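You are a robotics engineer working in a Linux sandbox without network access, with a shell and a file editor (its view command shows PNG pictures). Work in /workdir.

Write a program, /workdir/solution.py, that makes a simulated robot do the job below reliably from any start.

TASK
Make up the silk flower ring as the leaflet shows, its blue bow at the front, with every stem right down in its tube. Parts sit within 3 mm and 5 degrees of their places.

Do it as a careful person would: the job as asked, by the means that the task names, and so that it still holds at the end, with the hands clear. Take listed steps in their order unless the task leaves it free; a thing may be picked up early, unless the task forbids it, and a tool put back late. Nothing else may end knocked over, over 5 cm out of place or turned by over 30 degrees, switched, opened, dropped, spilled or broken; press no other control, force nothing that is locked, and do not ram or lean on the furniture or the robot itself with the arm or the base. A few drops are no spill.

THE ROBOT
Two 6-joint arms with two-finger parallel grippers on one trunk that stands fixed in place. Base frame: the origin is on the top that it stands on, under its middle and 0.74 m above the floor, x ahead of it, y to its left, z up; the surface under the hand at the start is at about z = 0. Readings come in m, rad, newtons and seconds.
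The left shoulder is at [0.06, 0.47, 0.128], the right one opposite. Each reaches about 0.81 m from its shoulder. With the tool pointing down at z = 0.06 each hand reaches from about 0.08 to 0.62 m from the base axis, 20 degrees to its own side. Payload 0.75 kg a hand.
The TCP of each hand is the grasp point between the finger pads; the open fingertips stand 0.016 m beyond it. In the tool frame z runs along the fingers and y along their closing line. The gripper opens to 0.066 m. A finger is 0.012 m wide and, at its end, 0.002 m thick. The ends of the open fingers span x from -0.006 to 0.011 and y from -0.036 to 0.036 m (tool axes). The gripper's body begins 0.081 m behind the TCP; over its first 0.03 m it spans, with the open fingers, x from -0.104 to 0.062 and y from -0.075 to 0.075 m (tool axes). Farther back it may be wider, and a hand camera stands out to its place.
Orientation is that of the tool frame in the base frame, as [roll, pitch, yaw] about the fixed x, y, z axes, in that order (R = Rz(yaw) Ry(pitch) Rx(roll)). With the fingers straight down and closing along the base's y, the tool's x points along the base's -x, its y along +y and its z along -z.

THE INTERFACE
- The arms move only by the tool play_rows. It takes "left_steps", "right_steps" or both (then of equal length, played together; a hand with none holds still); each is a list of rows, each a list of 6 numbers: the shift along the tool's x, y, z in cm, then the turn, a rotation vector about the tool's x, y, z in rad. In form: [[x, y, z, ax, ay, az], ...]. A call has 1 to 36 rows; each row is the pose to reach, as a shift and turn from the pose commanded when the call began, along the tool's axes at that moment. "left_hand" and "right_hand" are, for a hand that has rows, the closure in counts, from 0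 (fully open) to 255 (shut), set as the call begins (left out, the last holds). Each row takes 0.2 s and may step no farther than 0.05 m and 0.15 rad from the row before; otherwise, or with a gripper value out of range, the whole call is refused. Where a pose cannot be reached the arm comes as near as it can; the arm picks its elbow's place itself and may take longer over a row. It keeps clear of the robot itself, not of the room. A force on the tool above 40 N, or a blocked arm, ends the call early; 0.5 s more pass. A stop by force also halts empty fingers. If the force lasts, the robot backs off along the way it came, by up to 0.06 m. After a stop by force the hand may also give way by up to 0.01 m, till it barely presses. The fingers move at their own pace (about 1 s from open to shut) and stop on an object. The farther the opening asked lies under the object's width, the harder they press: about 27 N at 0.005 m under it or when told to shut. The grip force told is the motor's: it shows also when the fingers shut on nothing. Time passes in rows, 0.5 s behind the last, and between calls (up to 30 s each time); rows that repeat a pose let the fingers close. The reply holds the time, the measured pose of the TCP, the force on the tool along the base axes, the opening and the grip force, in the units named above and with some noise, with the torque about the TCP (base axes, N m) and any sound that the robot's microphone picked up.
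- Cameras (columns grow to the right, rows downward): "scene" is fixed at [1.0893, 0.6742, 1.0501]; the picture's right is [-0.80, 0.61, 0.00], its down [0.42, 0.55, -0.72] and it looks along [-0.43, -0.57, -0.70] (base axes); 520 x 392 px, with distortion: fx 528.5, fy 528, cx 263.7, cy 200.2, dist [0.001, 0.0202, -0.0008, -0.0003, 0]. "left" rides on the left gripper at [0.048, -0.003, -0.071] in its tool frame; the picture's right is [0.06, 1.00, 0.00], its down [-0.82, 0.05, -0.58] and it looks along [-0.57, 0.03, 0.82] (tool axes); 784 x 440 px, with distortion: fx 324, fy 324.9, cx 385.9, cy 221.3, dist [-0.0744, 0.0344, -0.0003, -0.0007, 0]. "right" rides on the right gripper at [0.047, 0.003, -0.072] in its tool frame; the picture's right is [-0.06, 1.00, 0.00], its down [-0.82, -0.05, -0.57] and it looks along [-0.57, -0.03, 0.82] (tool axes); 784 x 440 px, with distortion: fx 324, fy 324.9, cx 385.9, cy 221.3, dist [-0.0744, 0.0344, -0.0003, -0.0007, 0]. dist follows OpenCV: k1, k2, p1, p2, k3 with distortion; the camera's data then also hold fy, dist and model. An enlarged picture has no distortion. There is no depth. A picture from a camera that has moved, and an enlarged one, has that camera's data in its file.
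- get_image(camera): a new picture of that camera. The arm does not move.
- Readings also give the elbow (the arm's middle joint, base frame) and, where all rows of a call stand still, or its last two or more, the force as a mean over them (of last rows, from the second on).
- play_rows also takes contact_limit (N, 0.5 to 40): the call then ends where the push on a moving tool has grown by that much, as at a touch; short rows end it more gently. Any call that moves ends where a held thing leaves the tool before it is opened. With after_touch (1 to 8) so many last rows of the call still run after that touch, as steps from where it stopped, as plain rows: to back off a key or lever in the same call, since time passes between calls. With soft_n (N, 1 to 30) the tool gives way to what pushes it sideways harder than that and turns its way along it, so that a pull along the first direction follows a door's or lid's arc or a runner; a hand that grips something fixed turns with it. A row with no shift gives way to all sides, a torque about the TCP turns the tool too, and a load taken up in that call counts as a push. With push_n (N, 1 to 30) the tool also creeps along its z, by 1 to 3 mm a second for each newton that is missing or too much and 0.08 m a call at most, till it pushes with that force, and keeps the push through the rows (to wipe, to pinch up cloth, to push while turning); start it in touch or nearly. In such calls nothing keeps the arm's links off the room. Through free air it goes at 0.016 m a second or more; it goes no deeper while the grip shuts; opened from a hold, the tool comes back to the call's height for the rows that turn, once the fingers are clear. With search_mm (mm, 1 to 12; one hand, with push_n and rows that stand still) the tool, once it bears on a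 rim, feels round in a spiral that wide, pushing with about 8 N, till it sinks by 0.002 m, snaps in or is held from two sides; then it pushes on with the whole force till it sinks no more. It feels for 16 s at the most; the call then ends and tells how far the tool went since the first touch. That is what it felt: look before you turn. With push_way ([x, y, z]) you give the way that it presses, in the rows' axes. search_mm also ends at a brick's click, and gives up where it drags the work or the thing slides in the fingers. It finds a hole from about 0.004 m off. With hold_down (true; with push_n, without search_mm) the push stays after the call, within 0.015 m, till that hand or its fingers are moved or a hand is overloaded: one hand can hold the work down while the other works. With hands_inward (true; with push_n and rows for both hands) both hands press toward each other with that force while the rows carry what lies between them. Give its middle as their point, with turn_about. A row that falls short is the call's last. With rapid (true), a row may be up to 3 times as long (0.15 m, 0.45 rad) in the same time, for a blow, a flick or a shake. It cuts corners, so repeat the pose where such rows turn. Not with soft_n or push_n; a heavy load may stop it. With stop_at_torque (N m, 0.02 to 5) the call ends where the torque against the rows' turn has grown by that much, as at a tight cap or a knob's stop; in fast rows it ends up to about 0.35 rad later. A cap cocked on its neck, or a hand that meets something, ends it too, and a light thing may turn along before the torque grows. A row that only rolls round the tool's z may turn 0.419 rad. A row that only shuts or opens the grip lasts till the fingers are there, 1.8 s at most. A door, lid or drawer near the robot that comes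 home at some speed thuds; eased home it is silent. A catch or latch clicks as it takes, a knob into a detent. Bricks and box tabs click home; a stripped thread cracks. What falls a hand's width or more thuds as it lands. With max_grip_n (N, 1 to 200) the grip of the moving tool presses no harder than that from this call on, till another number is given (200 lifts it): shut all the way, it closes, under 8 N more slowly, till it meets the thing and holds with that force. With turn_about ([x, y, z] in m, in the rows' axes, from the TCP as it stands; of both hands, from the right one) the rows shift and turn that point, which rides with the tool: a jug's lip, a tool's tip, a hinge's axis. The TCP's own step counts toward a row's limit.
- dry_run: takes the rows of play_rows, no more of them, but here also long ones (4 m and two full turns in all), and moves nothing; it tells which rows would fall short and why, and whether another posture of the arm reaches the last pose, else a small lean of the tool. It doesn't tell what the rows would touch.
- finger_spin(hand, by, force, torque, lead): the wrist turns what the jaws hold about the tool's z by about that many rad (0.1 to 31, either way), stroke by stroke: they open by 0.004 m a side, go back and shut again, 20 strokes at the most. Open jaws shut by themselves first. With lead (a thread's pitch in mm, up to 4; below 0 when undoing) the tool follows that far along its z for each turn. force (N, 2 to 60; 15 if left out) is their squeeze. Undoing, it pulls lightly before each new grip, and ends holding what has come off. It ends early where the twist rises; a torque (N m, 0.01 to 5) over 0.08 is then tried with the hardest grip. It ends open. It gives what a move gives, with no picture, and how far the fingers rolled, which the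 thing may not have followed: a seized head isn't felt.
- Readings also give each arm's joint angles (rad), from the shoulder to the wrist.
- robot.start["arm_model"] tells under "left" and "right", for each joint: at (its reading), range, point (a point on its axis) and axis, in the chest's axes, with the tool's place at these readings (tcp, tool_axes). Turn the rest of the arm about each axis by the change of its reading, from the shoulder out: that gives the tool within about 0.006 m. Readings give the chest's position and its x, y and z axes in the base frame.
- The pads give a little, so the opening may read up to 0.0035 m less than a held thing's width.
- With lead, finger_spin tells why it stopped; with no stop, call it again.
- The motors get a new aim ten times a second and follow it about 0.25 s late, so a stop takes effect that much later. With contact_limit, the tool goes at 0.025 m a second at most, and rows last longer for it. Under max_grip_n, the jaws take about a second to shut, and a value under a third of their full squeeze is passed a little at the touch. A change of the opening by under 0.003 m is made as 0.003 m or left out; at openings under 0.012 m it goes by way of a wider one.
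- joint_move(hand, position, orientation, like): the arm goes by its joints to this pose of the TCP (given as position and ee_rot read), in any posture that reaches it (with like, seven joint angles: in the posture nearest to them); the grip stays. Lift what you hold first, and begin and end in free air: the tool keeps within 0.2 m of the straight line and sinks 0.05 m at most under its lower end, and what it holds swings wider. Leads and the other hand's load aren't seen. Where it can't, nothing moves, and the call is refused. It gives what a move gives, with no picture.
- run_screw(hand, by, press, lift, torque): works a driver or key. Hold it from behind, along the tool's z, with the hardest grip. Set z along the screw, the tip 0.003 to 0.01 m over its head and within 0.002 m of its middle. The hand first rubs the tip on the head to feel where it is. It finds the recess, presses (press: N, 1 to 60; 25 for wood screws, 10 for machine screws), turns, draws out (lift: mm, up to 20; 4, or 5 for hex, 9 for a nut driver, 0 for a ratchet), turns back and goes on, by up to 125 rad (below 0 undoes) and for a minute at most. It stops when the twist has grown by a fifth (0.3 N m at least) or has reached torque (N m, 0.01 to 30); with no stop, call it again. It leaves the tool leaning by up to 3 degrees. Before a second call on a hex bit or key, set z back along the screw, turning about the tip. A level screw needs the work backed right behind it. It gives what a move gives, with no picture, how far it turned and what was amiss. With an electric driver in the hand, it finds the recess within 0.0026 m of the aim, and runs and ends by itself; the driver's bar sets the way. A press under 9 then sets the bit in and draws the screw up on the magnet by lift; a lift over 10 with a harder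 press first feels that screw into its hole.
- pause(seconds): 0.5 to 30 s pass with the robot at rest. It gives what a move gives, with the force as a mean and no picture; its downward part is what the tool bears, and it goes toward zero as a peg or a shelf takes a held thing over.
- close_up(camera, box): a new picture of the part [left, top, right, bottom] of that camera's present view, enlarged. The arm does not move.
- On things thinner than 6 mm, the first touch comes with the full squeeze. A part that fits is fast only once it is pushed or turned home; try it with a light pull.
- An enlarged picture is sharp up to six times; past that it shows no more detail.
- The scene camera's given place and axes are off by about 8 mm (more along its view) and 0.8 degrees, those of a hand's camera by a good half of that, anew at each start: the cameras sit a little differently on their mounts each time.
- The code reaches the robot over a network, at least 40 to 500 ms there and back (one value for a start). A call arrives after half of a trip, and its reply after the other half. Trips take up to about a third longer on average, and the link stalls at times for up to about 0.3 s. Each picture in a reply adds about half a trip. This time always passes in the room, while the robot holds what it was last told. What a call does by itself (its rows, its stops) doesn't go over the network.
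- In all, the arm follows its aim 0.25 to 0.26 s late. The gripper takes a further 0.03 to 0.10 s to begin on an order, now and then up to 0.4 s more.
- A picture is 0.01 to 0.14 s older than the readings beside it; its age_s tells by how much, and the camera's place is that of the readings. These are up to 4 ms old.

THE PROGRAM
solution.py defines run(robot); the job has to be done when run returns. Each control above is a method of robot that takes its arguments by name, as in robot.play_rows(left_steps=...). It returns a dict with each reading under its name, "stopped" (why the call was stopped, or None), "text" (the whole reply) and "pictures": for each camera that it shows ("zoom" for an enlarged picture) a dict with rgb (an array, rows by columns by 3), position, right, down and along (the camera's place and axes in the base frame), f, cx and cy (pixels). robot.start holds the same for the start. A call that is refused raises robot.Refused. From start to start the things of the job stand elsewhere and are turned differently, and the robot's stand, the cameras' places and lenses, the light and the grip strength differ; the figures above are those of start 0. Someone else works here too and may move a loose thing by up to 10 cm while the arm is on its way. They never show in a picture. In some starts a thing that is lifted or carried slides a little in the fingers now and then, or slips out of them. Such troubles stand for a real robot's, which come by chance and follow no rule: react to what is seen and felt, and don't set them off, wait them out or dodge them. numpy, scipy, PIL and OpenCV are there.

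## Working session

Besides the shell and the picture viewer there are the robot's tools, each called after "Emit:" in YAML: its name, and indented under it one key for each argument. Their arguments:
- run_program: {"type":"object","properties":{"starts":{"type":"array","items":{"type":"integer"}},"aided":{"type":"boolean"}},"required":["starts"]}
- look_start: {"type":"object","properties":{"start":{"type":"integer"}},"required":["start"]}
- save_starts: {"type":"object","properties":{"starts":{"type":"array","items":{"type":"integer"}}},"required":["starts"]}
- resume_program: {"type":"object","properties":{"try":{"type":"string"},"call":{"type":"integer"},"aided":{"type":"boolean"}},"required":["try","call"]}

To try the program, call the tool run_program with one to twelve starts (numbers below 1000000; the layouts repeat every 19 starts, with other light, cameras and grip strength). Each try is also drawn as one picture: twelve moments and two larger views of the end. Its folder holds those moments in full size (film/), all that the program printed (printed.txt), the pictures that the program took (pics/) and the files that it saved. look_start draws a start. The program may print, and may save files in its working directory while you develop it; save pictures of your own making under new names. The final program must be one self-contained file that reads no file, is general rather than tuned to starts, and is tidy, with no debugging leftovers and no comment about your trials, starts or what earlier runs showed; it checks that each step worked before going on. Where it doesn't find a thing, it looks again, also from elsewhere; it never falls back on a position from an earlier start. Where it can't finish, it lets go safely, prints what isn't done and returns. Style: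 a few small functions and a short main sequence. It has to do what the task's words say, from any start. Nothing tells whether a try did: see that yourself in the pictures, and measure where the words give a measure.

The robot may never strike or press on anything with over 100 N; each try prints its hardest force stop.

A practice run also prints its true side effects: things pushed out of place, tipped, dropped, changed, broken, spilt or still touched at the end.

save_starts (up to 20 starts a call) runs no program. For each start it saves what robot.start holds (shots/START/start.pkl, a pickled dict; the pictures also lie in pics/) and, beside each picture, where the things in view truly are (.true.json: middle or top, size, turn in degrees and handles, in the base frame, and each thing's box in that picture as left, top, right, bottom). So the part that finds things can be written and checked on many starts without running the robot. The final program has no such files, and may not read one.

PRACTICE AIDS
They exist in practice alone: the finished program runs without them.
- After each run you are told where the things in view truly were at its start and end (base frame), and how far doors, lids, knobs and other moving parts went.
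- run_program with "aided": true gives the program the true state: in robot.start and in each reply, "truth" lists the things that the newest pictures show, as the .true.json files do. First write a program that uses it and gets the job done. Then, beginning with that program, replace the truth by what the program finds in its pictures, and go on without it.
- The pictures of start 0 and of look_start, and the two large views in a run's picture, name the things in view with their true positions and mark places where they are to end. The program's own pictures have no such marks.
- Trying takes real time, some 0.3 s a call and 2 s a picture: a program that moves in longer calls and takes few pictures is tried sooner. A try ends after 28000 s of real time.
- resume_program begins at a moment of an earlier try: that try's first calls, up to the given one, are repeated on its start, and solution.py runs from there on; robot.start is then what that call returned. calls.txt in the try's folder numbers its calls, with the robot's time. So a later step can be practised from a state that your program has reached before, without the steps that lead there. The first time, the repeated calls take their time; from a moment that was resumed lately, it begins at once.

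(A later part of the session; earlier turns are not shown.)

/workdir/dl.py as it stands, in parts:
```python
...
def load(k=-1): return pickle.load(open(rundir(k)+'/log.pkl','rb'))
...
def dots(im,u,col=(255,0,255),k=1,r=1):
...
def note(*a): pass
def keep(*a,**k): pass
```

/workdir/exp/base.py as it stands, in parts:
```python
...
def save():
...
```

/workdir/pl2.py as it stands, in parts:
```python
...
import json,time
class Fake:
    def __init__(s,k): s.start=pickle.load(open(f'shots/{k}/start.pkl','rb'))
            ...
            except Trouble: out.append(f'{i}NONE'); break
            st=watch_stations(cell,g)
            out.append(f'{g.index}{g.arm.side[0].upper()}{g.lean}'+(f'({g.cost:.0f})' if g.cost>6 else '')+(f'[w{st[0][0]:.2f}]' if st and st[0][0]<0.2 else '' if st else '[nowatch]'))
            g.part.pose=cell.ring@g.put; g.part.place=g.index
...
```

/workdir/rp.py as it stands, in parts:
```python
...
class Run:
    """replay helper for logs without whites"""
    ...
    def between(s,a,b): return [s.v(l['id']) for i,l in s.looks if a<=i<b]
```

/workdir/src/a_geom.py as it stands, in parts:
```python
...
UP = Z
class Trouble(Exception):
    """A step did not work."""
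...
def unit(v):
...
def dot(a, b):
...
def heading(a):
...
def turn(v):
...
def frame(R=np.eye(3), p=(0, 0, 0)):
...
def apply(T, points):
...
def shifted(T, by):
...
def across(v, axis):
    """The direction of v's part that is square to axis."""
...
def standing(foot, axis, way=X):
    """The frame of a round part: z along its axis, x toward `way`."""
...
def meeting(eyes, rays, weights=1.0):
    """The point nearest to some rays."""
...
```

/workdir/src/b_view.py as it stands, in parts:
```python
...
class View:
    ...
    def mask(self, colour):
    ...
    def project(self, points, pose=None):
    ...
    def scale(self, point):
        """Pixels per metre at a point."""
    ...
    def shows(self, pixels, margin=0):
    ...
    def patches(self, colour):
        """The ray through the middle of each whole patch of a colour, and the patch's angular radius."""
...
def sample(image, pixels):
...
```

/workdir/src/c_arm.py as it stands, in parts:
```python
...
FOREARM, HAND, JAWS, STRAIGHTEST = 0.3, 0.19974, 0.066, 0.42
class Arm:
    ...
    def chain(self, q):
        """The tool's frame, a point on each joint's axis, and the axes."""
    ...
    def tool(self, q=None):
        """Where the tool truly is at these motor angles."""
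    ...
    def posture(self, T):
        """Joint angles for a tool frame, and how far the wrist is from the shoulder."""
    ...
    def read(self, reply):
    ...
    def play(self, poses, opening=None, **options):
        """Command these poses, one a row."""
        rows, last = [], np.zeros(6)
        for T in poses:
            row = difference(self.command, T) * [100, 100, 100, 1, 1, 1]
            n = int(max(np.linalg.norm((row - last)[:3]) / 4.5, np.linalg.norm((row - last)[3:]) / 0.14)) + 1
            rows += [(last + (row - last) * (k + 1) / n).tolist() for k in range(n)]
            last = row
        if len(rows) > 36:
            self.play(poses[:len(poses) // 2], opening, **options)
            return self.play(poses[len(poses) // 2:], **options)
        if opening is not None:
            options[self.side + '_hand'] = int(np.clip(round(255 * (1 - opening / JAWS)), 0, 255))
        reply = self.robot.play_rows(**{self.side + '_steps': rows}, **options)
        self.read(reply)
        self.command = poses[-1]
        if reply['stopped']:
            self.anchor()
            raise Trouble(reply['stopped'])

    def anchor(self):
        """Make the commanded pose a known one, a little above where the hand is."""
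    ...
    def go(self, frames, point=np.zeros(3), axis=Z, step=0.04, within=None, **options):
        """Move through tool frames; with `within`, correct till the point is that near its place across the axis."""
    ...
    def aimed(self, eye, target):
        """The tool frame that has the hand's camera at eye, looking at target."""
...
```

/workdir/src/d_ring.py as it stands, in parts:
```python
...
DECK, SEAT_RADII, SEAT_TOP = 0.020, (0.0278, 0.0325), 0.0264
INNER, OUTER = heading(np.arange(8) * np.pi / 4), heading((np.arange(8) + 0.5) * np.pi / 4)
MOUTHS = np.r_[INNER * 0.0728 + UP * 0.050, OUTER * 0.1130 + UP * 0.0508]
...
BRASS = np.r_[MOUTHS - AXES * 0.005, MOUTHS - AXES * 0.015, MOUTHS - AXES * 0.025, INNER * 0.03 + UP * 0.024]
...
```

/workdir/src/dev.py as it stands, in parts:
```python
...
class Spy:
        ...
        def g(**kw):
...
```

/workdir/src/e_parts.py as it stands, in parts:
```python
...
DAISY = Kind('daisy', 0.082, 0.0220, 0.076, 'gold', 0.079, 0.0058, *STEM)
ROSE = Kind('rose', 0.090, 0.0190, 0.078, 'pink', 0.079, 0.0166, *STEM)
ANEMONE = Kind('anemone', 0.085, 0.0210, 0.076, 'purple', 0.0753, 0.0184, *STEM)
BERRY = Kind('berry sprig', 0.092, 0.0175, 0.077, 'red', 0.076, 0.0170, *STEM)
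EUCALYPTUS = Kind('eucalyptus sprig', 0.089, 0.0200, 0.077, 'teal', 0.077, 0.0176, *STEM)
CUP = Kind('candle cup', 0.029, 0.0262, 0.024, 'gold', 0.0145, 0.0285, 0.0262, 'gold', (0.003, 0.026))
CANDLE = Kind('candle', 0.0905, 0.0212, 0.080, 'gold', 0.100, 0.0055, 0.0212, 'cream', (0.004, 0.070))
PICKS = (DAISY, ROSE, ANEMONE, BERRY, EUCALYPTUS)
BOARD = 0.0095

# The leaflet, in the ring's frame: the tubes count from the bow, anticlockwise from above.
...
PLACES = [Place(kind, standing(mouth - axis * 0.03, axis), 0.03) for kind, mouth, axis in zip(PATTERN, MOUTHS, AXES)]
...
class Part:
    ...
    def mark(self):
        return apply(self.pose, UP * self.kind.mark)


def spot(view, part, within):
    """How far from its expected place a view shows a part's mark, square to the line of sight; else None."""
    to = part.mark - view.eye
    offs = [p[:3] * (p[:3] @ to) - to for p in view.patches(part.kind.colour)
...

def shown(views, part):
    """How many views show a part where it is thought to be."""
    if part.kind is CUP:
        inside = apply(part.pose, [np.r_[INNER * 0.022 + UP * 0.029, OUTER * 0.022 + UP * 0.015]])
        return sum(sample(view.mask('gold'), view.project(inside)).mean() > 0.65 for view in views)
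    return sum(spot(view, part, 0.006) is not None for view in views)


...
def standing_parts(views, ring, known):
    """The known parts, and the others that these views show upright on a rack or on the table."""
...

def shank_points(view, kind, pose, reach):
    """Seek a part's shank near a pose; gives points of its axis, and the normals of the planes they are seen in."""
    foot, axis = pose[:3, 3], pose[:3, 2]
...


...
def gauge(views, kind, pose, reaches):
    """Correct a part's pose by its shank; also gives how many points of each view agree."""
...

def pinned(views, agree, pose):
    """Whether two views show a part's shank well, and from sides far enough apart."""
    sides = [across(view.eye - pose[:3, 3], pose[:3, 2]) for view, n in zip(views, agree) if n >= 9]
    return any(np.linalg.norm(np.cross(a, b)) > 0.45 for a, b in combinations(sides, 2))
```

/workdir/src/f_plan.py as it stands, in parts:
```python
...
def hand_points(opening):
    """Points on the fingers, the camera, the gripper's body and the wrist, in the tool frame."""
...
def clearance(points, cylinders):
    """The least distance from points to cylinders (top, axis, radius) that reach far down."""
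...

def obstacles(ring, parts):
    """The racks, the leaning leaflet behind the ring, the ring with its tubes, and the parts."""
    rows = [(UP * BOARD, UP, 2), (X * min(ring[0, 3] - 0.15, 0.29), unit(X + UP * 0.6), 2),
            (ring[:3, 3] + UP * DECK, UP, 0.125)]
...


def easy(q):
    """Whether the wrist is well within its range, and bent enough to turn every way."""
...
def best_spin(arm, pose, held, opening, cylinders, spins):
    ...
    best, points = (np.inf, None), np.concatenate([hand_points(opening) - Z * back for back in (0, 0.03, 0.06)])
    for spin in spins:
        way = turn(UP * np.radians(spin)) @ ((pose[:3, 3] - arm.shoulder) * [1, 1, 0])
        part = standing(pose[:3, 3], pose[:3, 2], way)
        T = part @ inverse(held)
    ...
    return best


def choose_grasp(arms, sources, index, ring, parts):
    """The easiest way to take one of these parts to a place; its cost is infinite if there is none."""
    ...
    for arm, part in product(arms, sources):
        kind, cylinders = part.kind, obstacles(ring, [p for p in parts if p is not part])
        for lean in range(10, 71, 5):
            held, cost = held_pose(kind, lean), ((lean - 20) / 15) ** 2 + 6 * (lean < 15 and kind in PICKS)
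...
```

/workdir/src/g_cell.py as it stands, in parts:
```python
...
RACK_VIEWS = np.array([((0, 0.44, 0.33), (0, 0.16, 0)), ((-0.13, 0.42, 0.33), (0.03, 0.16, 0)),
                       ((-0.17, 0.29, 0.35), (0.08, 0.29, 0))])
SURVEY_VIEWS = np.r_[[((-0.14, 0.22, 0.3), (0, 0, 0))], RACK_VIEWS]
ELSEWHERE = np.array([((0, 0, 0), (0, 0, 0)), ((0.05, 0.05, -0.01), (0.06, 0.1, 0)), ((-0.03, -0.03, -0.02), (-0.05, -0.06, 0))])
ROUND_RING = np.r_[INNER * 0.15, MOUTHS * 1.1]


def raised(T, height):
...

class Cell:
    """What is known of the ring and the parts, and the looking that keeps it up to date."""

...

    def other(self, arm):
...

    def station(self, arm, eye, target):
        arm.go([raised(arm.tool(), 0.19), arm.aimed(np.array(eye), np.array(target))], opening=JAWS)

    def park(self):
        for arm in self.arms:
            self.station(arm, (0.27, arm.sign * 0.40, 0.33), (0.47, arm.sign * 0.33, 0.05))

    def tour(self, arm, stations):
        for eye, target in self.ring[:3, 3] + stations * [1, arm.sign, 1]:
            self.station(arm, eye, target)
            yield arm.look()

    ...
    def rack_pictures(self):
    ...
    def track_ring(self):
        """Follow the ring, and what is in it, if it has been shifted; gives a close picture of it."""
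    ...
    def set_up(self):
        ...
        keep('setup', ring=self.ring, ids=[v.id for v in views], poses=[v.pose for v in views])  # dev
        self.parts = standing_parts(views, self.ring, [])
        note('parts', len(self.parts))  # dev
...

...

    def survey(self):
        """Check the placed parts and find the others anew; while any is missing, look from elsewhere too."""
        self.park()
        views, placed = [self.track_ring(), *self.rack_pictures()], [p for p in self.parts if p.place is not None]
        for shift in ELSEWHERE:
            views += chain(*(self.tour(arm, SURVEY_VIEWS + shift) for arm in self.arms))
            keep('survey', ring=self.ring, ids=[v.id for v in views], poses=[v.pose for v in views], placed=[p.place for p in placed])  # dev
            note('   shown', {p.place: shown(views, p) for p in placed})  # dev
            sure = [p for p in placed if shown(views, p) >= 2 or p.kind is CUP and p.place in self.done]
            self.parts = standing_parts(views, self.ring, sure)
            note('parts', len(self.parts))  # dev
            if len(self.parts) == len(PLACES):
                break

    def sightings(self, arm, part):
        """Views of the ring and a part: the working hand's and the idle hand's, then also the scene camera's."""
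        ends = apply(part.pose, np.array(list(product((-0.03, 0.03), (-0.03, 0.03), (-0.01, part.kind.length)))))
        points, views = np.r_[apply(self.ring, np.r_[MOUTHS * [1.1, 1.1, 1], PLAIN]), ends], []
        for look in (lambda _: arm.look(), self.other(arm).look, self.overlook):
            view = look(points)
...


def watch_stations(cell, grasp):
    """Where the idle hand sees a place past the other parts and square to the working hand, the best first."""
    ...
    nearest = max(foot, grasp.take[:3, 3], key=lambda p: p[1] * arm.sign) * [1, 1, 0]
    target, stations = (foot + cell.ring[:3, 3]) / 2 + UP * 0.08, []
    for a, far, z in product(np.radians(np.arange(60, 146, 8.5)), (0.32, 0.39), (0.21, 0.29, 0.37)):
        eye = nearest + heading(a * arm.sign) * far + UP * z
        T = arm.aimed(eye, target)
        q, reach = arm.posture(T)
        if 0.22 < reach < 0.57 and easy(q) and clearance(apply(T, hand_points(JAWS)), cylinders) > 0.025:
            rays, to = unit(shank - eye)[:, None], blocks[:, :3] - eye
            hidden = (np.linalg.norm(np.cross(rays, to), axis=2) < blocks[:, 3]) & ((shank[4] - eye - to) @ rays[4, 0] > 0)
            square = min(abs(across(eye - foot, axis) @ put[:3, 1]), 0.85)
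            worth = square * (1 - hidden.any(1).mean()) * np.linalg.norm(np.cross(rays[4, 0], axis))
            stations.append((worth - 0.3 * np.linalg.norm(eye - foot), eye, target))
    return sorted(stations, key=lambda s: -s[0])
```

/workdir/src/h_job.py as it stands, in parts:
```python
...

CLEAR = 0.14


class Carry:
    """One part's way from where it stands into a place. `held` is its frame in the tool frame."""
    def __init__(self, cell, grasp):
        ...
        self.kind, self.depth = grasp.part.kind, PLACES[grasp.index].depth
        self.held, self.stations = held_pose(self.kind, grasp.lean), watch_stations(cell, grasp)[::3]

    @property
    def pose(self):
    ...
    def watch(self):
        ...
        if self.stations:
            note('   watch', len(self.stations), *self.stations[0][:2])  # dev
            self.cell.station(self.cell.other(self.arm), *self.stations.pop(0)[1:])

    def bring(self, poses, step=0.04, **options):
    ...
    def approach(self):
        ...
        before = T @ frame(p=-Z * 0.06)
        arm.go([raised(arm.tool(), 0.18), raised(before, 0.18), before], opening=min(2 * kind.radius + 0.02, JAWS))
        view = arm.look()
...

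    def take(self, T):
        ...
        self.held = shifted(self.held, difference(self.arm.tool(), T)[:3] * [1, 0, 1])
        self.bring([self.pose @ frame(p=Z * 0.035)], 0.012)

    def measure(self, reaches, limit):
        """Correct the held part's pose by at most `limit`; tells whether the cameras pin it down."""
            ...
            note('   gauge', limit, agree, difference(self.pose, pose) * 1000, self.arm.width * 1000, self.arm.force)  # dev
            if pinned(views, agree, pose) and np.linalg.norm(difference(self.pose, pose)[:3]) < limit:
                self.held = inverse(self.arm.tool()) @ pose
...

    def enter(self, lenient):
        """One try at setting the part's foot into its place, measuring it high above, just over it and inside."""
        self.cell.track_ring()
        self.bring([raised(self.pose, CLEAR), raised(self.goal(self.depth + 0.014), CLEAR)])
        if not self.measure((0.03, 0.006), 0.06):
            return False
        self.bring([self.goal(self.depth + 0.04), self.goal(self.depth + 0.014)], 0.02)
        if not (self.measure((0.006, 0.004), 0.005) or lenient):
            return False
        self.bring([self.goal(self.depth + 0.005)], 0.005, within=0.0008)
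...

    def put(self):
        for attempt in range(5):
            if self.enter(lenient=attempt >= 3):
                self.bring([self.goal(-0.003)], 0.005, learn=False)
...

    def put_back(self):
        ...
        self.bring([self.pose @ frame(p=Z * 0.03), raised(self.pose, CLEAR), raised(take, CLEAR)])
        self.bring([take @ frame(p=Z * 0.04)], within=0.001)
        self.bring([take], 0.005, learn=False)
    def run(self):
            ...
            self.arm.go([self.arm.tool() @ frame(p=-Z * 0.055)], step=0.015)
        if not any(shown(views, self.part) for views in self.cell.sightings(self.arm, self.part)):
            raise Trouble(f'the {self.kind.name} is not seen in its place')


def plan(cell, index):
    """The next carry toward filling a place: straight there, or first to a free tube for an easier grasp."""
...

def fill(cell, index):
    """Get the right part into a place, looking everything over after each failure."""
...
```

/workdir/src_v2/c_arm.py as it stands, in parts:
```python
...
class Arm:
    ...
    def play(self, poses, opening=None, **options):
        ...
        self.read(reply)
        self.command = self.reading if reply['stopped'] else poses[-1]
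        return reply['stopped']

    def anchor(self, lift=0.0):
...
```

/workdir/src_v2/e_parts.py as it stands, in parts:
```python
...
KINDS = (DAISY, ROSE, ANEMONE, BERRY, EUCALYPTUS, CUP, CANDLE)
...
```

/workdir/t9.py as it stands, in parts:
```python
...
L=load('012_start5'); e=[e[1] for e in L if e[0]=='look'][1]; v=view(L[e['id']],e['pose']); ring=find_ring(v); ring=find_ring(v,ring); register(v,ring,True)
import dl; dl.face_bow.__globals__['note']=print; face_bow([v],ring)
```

```bash
cd /workdir; python3 - <<'E'
from dl import *
for r in ('013_start6','013_start8'):
    for e in load(r):
        if e[0]=='call' and e[4].get('stopped'): print(e[4]['stopped'])
E
python3 - <<'E'
def sub(f,a,b,n=1):
    s=open(f).read(); assert s.count(a)>=1,(f,a); open(f,'w').write(s.replace(a,b,n))
f='src/e_parts.py'
sub(f,"'gold', 0.100, 0.0055,","'gold', 0.100, 0.0050,")
sub(f,"PICKS = (DAISY, ROSE, ANEMONE, BERRY, EUCALYPTUS)\n","PICKS = (DAISY, ROSE, ANEMONE, BERRY, EUCALYPTUS)\nKINDS = (*PICKS, CUP, CANDLE)\n")
s=open(f).read()
a,b=s.index('def shown('),s.index('def shank_points(')
s=s[:a]+'''def showing(views, part):
    """How much of a part's mark the better views show where it is thought to be, from 0 to 1."""
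    shares = []
    for view in views:
        disc = np.r_[INNER * 0.7, OUTER * 0.35] @ standing(part.mark, unit(view.eye - part.mark), view.pose[:3, 0])[:3, :3].T
        pixels = view.project(part.mark + disc * part.kind.mark_radius)
        shares += [sample(view.mask(part.kind.colour), pixels[None]).mean()] * int(view.shows(pixels).all())
    return np.percentile(shares or [0], 75)


def marks(views, kind, ring, low, high, smallest):
    """Points between two heights where views agree on a patch of this kind's colour and size, the surest first."""
    seen = np.reshape([np.r_[view.eye, p] for view in views for p in view.patches(kind.colour)], (-1, 7))
    guess = seen[:, :3] + seen[:, 3:6] * kind.mark_radius / seen[:, 6:]
    seen = seen[(np.abs(guess - [0.45, 0, 0.02]) < [0.45, 0.75, 0.25]).all(1)]
    if kind.colour == 'gold':
        brass = apply(ring, np.r_[BRASS, [UP * DECK]])
        seen = seen[np.linalg.norm(np.cross(seen[:, None, 3:6], brass - seen[:, None, :3]), axis=2).min(1) > 0.01]
    eyes, rays, near = seen[:, :3], seen[:, 3:6], seen[:, 6] / kind.mark_radius
    groups, used, found = [], np.zeros(len(seen), bool), []
    for pair in map(list, combinations(range(len(seen)), 2)):
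        point = meeting(eyes[pair], rays[pair], near[pair])
        if abs(rays[pair[0]] @ rays[pair[1]]) < 0.97 and low < point[2] < high:
            size = dot(rays, point - eyes)[:, 0] * near
            agree = (np.linalg.norm(np.cross(rays, point - eyes), axis=1) < 0.004) & (size > smallest) & (size < 1.25)
            groups += [agree] * int(agree[pair].all())
    for agree in sorted(groups, key=lambda g: -g.sum()):
        if (agree & ~used).sum() >= max(2, agree.sum() * 0.7):
            found.append(meeting(eyes[agree], rays[agree], near[agree]))
            used |= agree
    return found


def upright(views, kind, ring):
    """The poses of a kind's parts that stand on a rack or on the table."""
    low = BOARD - 0.005 if kind in PICKS else -0.005
    for mark in marks(views, kind, ring, kind.mark + low, kind.mark + BOARD + 0.005, 0.75):
        pose = frame(p=mark - UP * kind.mark)
        if np.hypot(*(mark - ring[:3, 3])[:2]) > 0.14 and max(gauge(views, kind, pose, (0.005,))[1]) >= 8:
            yield pose


def fallen(views, kind, ring):
    """The poses of those that lie or lean, by the way in which the views show a shank behind a mark."""
    axes = np.concatenate([heading(np.radians(np.arange(0, 360, 4))) * np.cos(e) + UP * np.sin(e)
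                           for e in np.radians(np.arange(-12, 90, 4))])
    for mark in marks(views, kind, ring, 0.005, 0.14, 0.5) if kind is not CUP else []:
        points = mark + axes[:, None] * (np.linspace(*kind.span, 12)[:, None] - kind.mark)
        score = sum(sample(view.mask(kind.shank_colour), view.project(points)).mean(1) for view in views)
        axis = axes[np.argmax(score * (points[:, 0, 2] > -0.003))]
        pose, agree = gauge(views, kind, standing(mark - axis * kind.mark, axis, -UP), (0.01, 0.005))
        note('   fallen?', kind.name, mark * 1000, pose[:3, 2], sorted(agree)[-4:])  # dev
        if pinned(views, np.array(agree) - 4, pose, 0.3):
            yield pose


def complete(parts, finder, views, ring):
    """Add to a list of parts those that it lacks, as far as a finder sees them."""
    for kind in KINDS:
        lacking = lambda: sum(p.kind is kind for p in PLACES) > sum(p.kind is kind for p in parts)
        for part in (Part(kind, pose) for pose in finder(views, kind, ring)) if lacking() else []:
            if lacking() and all(np.linalg.norm(p.mark - part.mark) > 0.025 for p in parts):
                parts.append(part)
    return parts


'''+s[b:]
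s=s.replace('''        return apply(self.pose, UP * self.kind.mark)
''','''        return apply(self.pose, UP * self.kind.mark)

    @property
    def lies(self):
        return self.pose[2, 2] < 0.8
''')
s=s.replace('def pinned(views, agree, pose):','def pinned(views, agree, pose, sine):').replace('np.cross(a, b)) > 0.45','np.cross(a, b)) > sine')
open(f,'w').write(s)

f='src/f_plan.py'
sub(f,'''    """The racks, the leaning leaflet behind the ring, the ring with its tubes, and the parts."""
    rows = [(UP * BOARD, UP, 2), (X''','''    """The table, the leaning leaflet behind the ring, the ring with its tubes, and the parts."""
    rows = [(UP * 0, UP, 2), (X''')
sub(f,"""        way = turn(UP * np.radians(spin)) @ ((pose[:3, 3] - arm.shoulder) * [1, 1, 0])
""","""        way = turn(about * np.radians(spin)) @ natural
""")
sub(f,"""    for spin in spins:
""","""    natural, about = (-UP, pose[:3, 2]) if pose[2, 2] < 0.8 else ((pose[:3, 3] - arm.shoulder) * [1, 1, 0], UP)
    for spin in spins:
""")
sub(f,"range(10, 71, 5)","range(10, 81, 5)")

f='src/c_arm.py'
sub(f,"""        self.command = poses[-1]
        if reply['stopped']:
            self.anchor()
            raise""","""        self.command = self.reading if reply['stopped'] else poses[-1]
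        if reply['stopped']:
            raise""")

f='src/g_cell.py'
sub(f,"((-0.17, 0.29, 0.35), (0.08, 0.29, 0))])","((-0.17, 0.29, 0.35), (0.08, 0.29, 0)), ((-0.05, 0.46, 0.35), (-0.11, 0.11, 0))])")
sub(f,'''    def station(self, arm, eye, target):
        arm.go([raised(arm.tool(), 0.19), arm.aimed(np.array(eye), np.array(target))], opening=JAWS)

    def park(self):
        for arm in self.arms:
            self.station(arm, (0.27, arm.sign * 0.40, 0.33), (0.47, arm.sign * 0.33, 0.05))
''','''    def park(self):
        for arm in self.arms:
            travel(arm, [rest(arm)])
''')
sub(f,"            self.station(arm, eye, target)\n","            travel(arm, [arm.aimed(eye, target)])\n")
sub(f,'''class Cell:''','''def rest(arm):
    return arm.aimed(np.array([0.27, arm.sign * 0.40, 0.39]), np.array([0.5, arm.sign * 0.33, 0.05]))


def travel(arm, frames, opening=JAWS):
    """Move an empty hand over the parts; to or from the air above the leaflet, by way of its high rest."""
    above = any(T[0, 3] < 0.27 and abs(T[1, 3]) < 0.4 for T in (arm.tool(), frames[0]))
    arm.go([raised(arm.tool(), 0.18)] + [rest(arm)] * above + frames, opening=opening)


class Cell:''')
sub(f,"self.parts = standing_parts(views, self.ring, [])","self.parts = complete([], upright, views, self.ring)")
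s=open(f).read()
a,b=s.index('    def survey(self):'),s.index('    def sightings(')
s=s[:a]+'''    def survey(self):
        """See anew what is in place and where the rest is; while a part is missing, look from elsewhere too."""
        self.park()
        views, known = [self.track_ring(), *self.rack_pictures()], {p.place: p.kind for p in self.parts}
        places = [Part(known.get(i, place.kind), self.ring @ place.seat, i) for i, place in enumerate(PLACES)]
        for shift in ELSEWHERE:
            views += chain(*(self.tour(arm, SURVEY_VIEWS + shift) for arm in self.arms))
            keep('survey', ring=self.ring, ids=[v.id for v in views], poses=[v.pose for v in views], known=known.keys() - {None})  # dev
            note('   shown', np.array([int(showing(views, p) * 100) for p in places]))  # dev
            placed = [p for p in places if showing(views, p) > (0.3 if p.place in known else 0.6)
                      or p.kind is CUP and p.place in self.done]
            self.parts = complete(placed, upright, views, self.ring)
            if shift.any():
                complete(self.parts, fallen, views, self.ring)
            note('parts', len(self.parts))  # dev
            if len(self.parts) >= len(PLACES):
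                break

'''+s[b:]
a=s.index("    target, stations = (foot")
s=s[:a]+'''    target, stations = (foot + cell.ring[:3, 3]) / 2 + UP * 0.08, []
    for a, far, z in product(np.radians(np.arange(43, 146, 8.5)), (0.32, 0.39), (0.21, 0.29, 0.39)):
        eye = nearest + heading(a * arm.sign) * far + UP * z
        T = arm.aimed(eye, target)
        (q, reach), points = arm.posture(T), apply(T, hand_points(JAWS))
        if 0.22 < reach < 0.57 and easy(q) and (points[:, 2].min() > LEAFLET_TOP or clearance(points, cylinders) > 0.025):
            rays, to = unit(shank - eye)[:, None], blocks[:, :3] - eye
            hidden = (np.linalg.norm(np.cross(rays, to), axis=2) < blocks[:, 3]) & ((shank[4] - eye - to) @ rays[4, 0] > 0)
            square = min(0.85, *(abs(across(eye - p, axis) @ put[:3, 1]) for p in (shank[0], foot + UP * CLEAR)))
            worth = square * (1 - hidden.any(1).mean()) * np.linalg.norm(np.cross(rays[4, 0], axis))
            stations.append((worth - 0.3 * np.linalg.norm(eye - foot), T))
    return [T for _, T in sorted(stations, key=lambda s: -s[0])]
'''
s=s.replace("ROUND_RING = np.r_[INNER * 0.15, MOUTHS * 1.1]\n","ROUND_RING = np.r_[INNER * 0.15, MOUTHS * 1.1]\nCLEAR, LEAFLET_TOP = 0.14, 0.285\n")
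s=s.replace("    return [T for _, T in sorted(stations","    note('   worth', max([s[0] for s in stations], default=-1.0))  # dev\n    return [T for _, T in sorted(stations")
open(f,'w').write(s)

f='src/h_job.py'
sub(f,"CLEAR = 0.14\n\n\n","")
sub(f,"""            note('   watch', len(self.stations), *self.stations[0][:2])  # dev
            self.cell.station(self.cell.other(self.arm), *self.stations.pop(0)[1:])
""","""            travel(self.cell.other(self.arm), [self.stations.pop(0)])
""")
sub(f,"watch_stations(cell, grasp)[::3]\n","watch_stations(cell, grasp)[::3]\n        self.out = UP if self.part.lies else grasp.take[:3, 2]\n")
sub(f,"arm.go([raised(arm.tool(), 0.18), raised(before, 0.18), before], opening=min(2 * kind.radius + 0.02, JAWS))","travel(arm, [raised(before, 0.18), before], 2 * kind.radius + 0.02)")
sub(f,"self.bring([self.pose @ frame(p=Z * 0.035)], 0.012)","self.bring([shifted(self.pose, self.out * 0.035)], 0.012)")
sub(f,"def measure(self, reaches, limit):","def measure(self, reaches, limit, sine):")
sub(f,"pinned(views, agree, pose) and","pinned(views, agree, pose, sine) and")
sub(f,'''    def enter(self, lenient):
        """One try at setting the part's foot into its place, measuring it high above, just over it and inside."""
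''','''    def enter(self, attempt):
        """One try at setting the part's foot into its place, measuring it high above, just over it and inside."""
        sine, lenient = 0.42 - 0.08 * attempt, attempt >= 3
''')
sub(f,"(0.03, 0.006), 0.06)","(0.03, 0.006), 0.06, sine * 0.7)")
sub(f,"(0.006, 0.004), 0.005) or","(0.006, 0.004), 0.005, sine) or")
sub(f,"(0.006, 0.004), 0.005)\n","(0.006, 0.004), 0.005, sine * 0.7)\n")
sub(f,"self.enter(lenient=attempt >= 3)","self.enter(attempt)")
sub(f,"self.bring([take @ frame(p=Z * 0.04)], within=0.001)","self.bring([shifted(take, self.out * 0.04)], within=0.001)")
sub(f,"if not any(shown(views, self.part) for views in self.cell.sightings(self.arm, self.part)):","""for views in self.cell.sightings(self.arm, self.part):
            note('   showing', [int(showing([v], self.part) * 100) for v in views])  # dev
            if showing(views, self.part) > 0.4:
                return
        if 1:""")
sub(f,"""        if 1:
            raise Trouble(f'the {self.kind.name} is not seen""","""        raise Trouble(f'the {self.kind.name} is not seen""")
s=open(f).read()
a,b=s.index('def plan('),s.index('def fill(')
s=s[:a]+'''def first_leg(cell, sources, index):
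    """The next carry toward a place: straight there, or to a free tube from which there is an easier grasp."""
    choose = lambda parts, goal: choose_grasp(cell.arms, parts, goal, cell.ring, cell.parts)
    best, kind = choose(sources, index), PLACES[index].kind
    cost, free = best.cost, set(range(16)) - {p.place for p in cell.parts} - {index}
    for via in sorted(free) if cost > 15 and kind in PICKS else []:
        detour = choose([Part(kind, cell.ring @ PLACES[via].seat)], index).cost + (12 if PLACES[via].kind is kind else 16)
        first = choose(sources if detour < cost else [], via)
        if first.cost + detour < cost:
            best, cost = first, first.cost + detour
    return best


def plan(cell, index):
    """Choose the next carry toward filling a place; a part that has fallen comes first."""
    kind = PLACES[index].kind
    sources = [p for p in cell.parts if p.kind is kind and p.place not in cell.done]
    for group in ([p for p in sources if p.lies], sources):
        if group and all(p.place != index for p in cell.parts):
            grasp = first_leg(cell, group, index)
            if grasp.part:
                return grasp
    raise Trouble(f'no {kind.name} can be taken to its place')


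'''+s[b:]
open(f,'w').write(s)
sub('pl2.py',"            st=watch_stations(cell,g)\n","            watch_stations(cell,g); w=W[-1]\n")
sub('pl2.py',"(f'[w{st[0][0]:.2f}]' if st and st[0][0]<0.2 else '' if st else '[nowatch]')","(f'[w{w:.2f}]' if w<0.2 else '')")
sub('pl2.py',"class Fake:","import dl\nW=[]\ndl.note=lambda *a:W.append(a[-1])\nclass Fake:")
E
(python3 pl2.py 0 1 2 3 4 5 6 7 8 9 > o1.txt 2>&1 &) ; python3 pl2.py 10 11 12 13 14 15 16 17 18 > o2.txt 2>&1; sleep 15; cat o1.txt o2.txt | sed 's/16R.* 4R[0-9]*/../'
```

```text
stopped in row 17 (right hand): the force on the tool passed its limit at 44 N (the readings are from after the stop); the commanded pose is now the measured one
stopped in row 9 (right hand): the force on the tool passed its limit at 43 N (the readings are from after the stop); the commanded pose is now the measured one
stopped in row 13 (right hand): the force on the tool passed its limit at 41 N (the readings are from after the stop); the commanded pose is now the measured one
0 [ 0.48 -0.07] .. 8L60(13) 15R45 14R20 9L20 10L15 11L20 13R15 11L20 12R15 17L35 t 5
1 [ 0.46 -0.05] .. 8L45 15R45(7) 14R20 9L20 10L15 11L20 13R15 11L20 12R15 17L30 t 5
2 [ 0.44 -0.06] .. 8L50(7) 15R30 14R20 9L20 10L15 11L20 13R15 11L20 12R15 17L30 t 5
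3 [ 0.45 -0.05] .. 8L55(9) 15R35 14R20 9L20 10L15 11L20 13R15 11L20 12R20 17L30 t 5
4 [ 0.49 -0.04] .. 8L60(12) 15R45 14R20 9L20 10L15 11L15 13R15 11L15 12R15 17L35 t 5
5 [ 0.5  -0.02] .. 8L60(11) 15R50(8) 14R20 9L20 10L20 11L15 13R15 11L15 12R15 17L30 t 5
6 [ 0.45 -0.07] .. 8L50(7) 15R35 14R20 9L20 10L15 11L15[w0.18] 13R15 11L15[w0.18] 12R15[w0.14] 17L30 t 5
7 [ 0.49 -0.04] .. 8L55(9) 15R50(7) 14R20 9L20 10L15 11L20 13R15 11L20 12R15 17L30 t 5
8 [ 0.45 -0.03] .. 8L55(8) 15R35 14R20 9L20 10L15 13L55(13) 11L20 12R20 17L25 t 4
9 [ 0.5  -0.05] .. 8L65(29) 15R40 14R20 9L25 10L20 11L15 13R15 11L15 12R15 17L35 t 6
10 [ 0.45 -0.05] .. 8L40 15R45 14R20 9L20 10R30 11L20 13R15 11L20 12L35 17L30 t 5
11 [ 0.44 -0.06] .. 8L55(9) 15R30 14R20 9L20 10L15 11L15[w0.19] 13R15 11L15[w0.19] 12R15 17L30 t 5
12 [ 0.48 -0.04] .. 8L60(14) 15R40 14R20 9L20 10L15 13L60(13) 11L15 12R15 17L30 t 4
13 [ 0.45 -0.06] .. 8L55(9) 15R35 14R20 9L20 10L15 11L20 13R15 11L20 12R15 17L30 t 5
14 [ 0.48 -0.06] .. 8L60(16) 15R40 14R20 9L20 10L15 11L15 13R15 11L15 12R15 17L35 t 6
15 [ 0.47 -0.04] .. 8L55(9) 15R40 14R20 9L20 10L15 11L20 13R15 11L20 12R15 17L30 t 5
16 [ 0.45 -0.06] .. 8L45 15R40 14R20 9L20 10L15 11L20 13R15 11L20 12R15[w0.15] 17L30 t 5
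17 [ 0.48 -0.05] .. 8L50(8) 15R50(7) 14R20 9L20 10L15 11L20 13R15 11L20 12R15 17L35 t 5
18 [ 0.46 -0.04] .. 8L45 15R45 14R20 9L20 10L15 11L20[w0.20] 13R15 11L20[w0.20] 12R15 17L30 t 5
```

```bash
cd /workdir; python3 - <<'E'
def sub(f,a,b,n=1):
    s=open(f).read(); assert s.count(a)>=1,(f,a); open(f,'w').write(s.replace(a,b,n))
sub('src/g_cell.py',"above = any(T[0, 3] < 0.27 and abs(T[1, 3]) < 0.4 for T in (arm.tool(), frames[0]))","above = int(min(arm.tool()[0, 3], frames[0][0, 3]) < 0.27)")
f='src/f_plan.py'
sub(f,"def obstacles(ring, parts):","def obstacles(ring, parts, floor=BOARD):")
sub(f,'"""The table, the leaning','"""The racks, the leaning')
sub(f,"(UP * 0, UP, 2)","(UP * floor, UP, 2)")
sub(f,"        kind, cylinders = part.kind, obstacles(ring, [p for p in parts if p is not part])\n","""        kind, floor = part.kind, np.clip(part.mark[2] - part.kind.radius, 0, BOARD) if part.lies else BOARD
        cylinders = obstacles(ring, [p for p in parts if p is not part], floor)
""")
E
cat > t19.py <<'E'
from rp import *
import dl,time
dl.note=lambda *a:print(*a)
R=Run('014_start1008')
for a,b in ((1592,1635),(1592,1667),(1592,1699)):
    V=R.between(a,b); t=time.time()
    places=[Part(p.kind,R.ring@p.seat,i) for i,p in enumerate(PLACES)]
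    placed=[p for p in places if showing(V,p)>0.5 or p.kind is CUP]
    P=complete(placed,upright,V,R.ring); n=len(P); complete(P,fallen,V,R.ring); print(len(V),n,len(P),time.time()-t)
ims=[]
for p in P[n:]:
    row=[]
    for v in V:
        u=v.project(apply(p.pose,UP*0.045))
        if v.shows(u,10) and len(row)<8:
            w=int(v.scale(p.mark)*0.07); k=100/w; M=np.float32([[k,0,100-u[0]*k],[0,k,100-u[1]*k]])
            a=np.clip(cv2.warpAffine(v.rgb,M,(200,200)),0,255).astype(np.uint8)
            dots(a,(v.project(apply(p.pose,np.outer(np.linspace(0,p.kind.mark,8),UP)))-u)*k+100); row.append(a)
    ims.append(np.hstack(row+[row[0]*0]*(8-len(row))))
Image.fromarray(np.vstack(ims)).save('v/m.png')
E
python3 t19.py
```

```text
   fallen? eucalyptus sprig [596.37 -66.03  94.39] [ 0.39 -0.11  0.91] [10, 12, 12, 14]
   fallen? eucalyptus sprig [500.73  94.31  91.83] [-0.28 -0.84  0.47] [1, 4, 10, 17]
   fallen? eucalyptus sprig [415.85 269.93  34.08] [-0.68  0.69  0.25] [14, 21, 25, 25]
   fallen? candle [539.3  -18.97  99.57] [-0.2  -0.75  0.63] [0, 0, 12, 17]
   fallen? candle [395.1  -38.13  99.41] [-0.11  0.88  0.47] [4, 8, 10, 25]
   fallen? candle [362.36 289.28  32.02] [0.85 0.4  0.35] [0, 1, 9, 22]
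   fallen? candle [450.41 271.01  30.98] [-0.85 -0.44 -0.27] [0, 0, 2, 3]
   fallen? candle [465.82 347.63  31.39] [-0.83 -0.55 -0.1 ] [1, 2, 9, 9]
   fallen? candle [377.85 365.52  31.53] [ 0.8   0.6  -0.06] [0, 1, 4, 20]
   fallen? candle [346.71 213.52 108.76] [-0.34  0.94 -0.05] [4, 6, 22, 24]
   fallen? candle [ 376.89 -404.21   31.4 ] [-0.99  0.05 -0.14] [0, 1, 1, 14]
   fallen? candle [ 384.04 -326.96   32.58] [ 0.99 -0.1  -0.03] [0, 0, 2, 13]
11 15 17 2.0746355056762695
   fallen? eucalyptus sprig [596.56 -66.05  94.65] [ 0.41 -0.1   0.91] [12, 12, 12, 14]
   fallen? eucalyptus sprig [501.1   98.33  93.64] [ 0.28  0.92 -0.29] [8, 12, 20, 25]
   fallen? eucalyptus sprig [415.76 269.96  34.09] [-0.68  0.69  0.26] [25, 25, 25, 25]
   fallen? candle [539.47 -19.06  99.71] [-0.34 -0.74  0.58] [6, 10, 17, 25]
   fallen? candle [394.6  -38.01  99.48] [-0.07  0.84  0.54] [7, 13, 14, 15]
   fallen? candle [450.25 271.63  32.28] [-0.73 -0.68 -0.11] [0, 0, 0, 4]
   fallen? candle [466.15 347.68  31.58] [-0.86 -0.5  -0.1 ] [3, 4, 6, 8]
   fallen? candle [434.44 195.59  32.11] [0.12 0.98 0.17] [2, 5, 10, 10]
   fallen? candle [362.48 289.29  31.72] [0.89 0.09 0.45] [0, 1, 2, 25]
   fallen? candle [378.08 365.5   31.83] [0.82 0.52 0.26] [4, 4, 6, 25]
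   fallen? candle [346.69 213.46 108.42] [-0.32  0.92  0.24] [2, 5, 6, 25]
   fallen? candle [ 377.26 -404.55   32.28] [ 0.5  -0.82  0.26] [0, 0, 2, 4]
   fallen? candle [ 466.5  -412.89   31.4 ] [ 0.02  1.   -0.08] [2, 10, 11, 18]
   fallen? candle [ 384.47 -326.95   32.1 ] [ 0.98 -0.13  0.18] [0, 6, 6, 23]
   fallen? candle [219.15  -3.09  23.09] [-0.41 -0.87  0.26] [2, 4, 6, 12]
   fallen? candle [537.99 253.85  31.77] [-0.86 -0.45 -0.24] [2, 5, 9, 13]
   fallen? candle [ 396.48 -248.48    6.01] [ 0.19 -0.93 -0.31] [5, 6, 7, 18]
19 15 16 4.796037197113037
   fallen? eucalyptus sprig [596.58 -65.95  94.69] [ 0.41 -0.1   0.91] [12, 12, 12, 13]
   fallen? eucalyptus sprig [500.99  98.55  93.65] [ 0.27  0.92 -0.27] [10, 13, 21, 25]
   fallen? eucalyptus sprig [415.85 269.8   33.53] [-0.67  0.69  0.25] [25, 25, 25, 25]
27 16 17 2.7785251140594482
```

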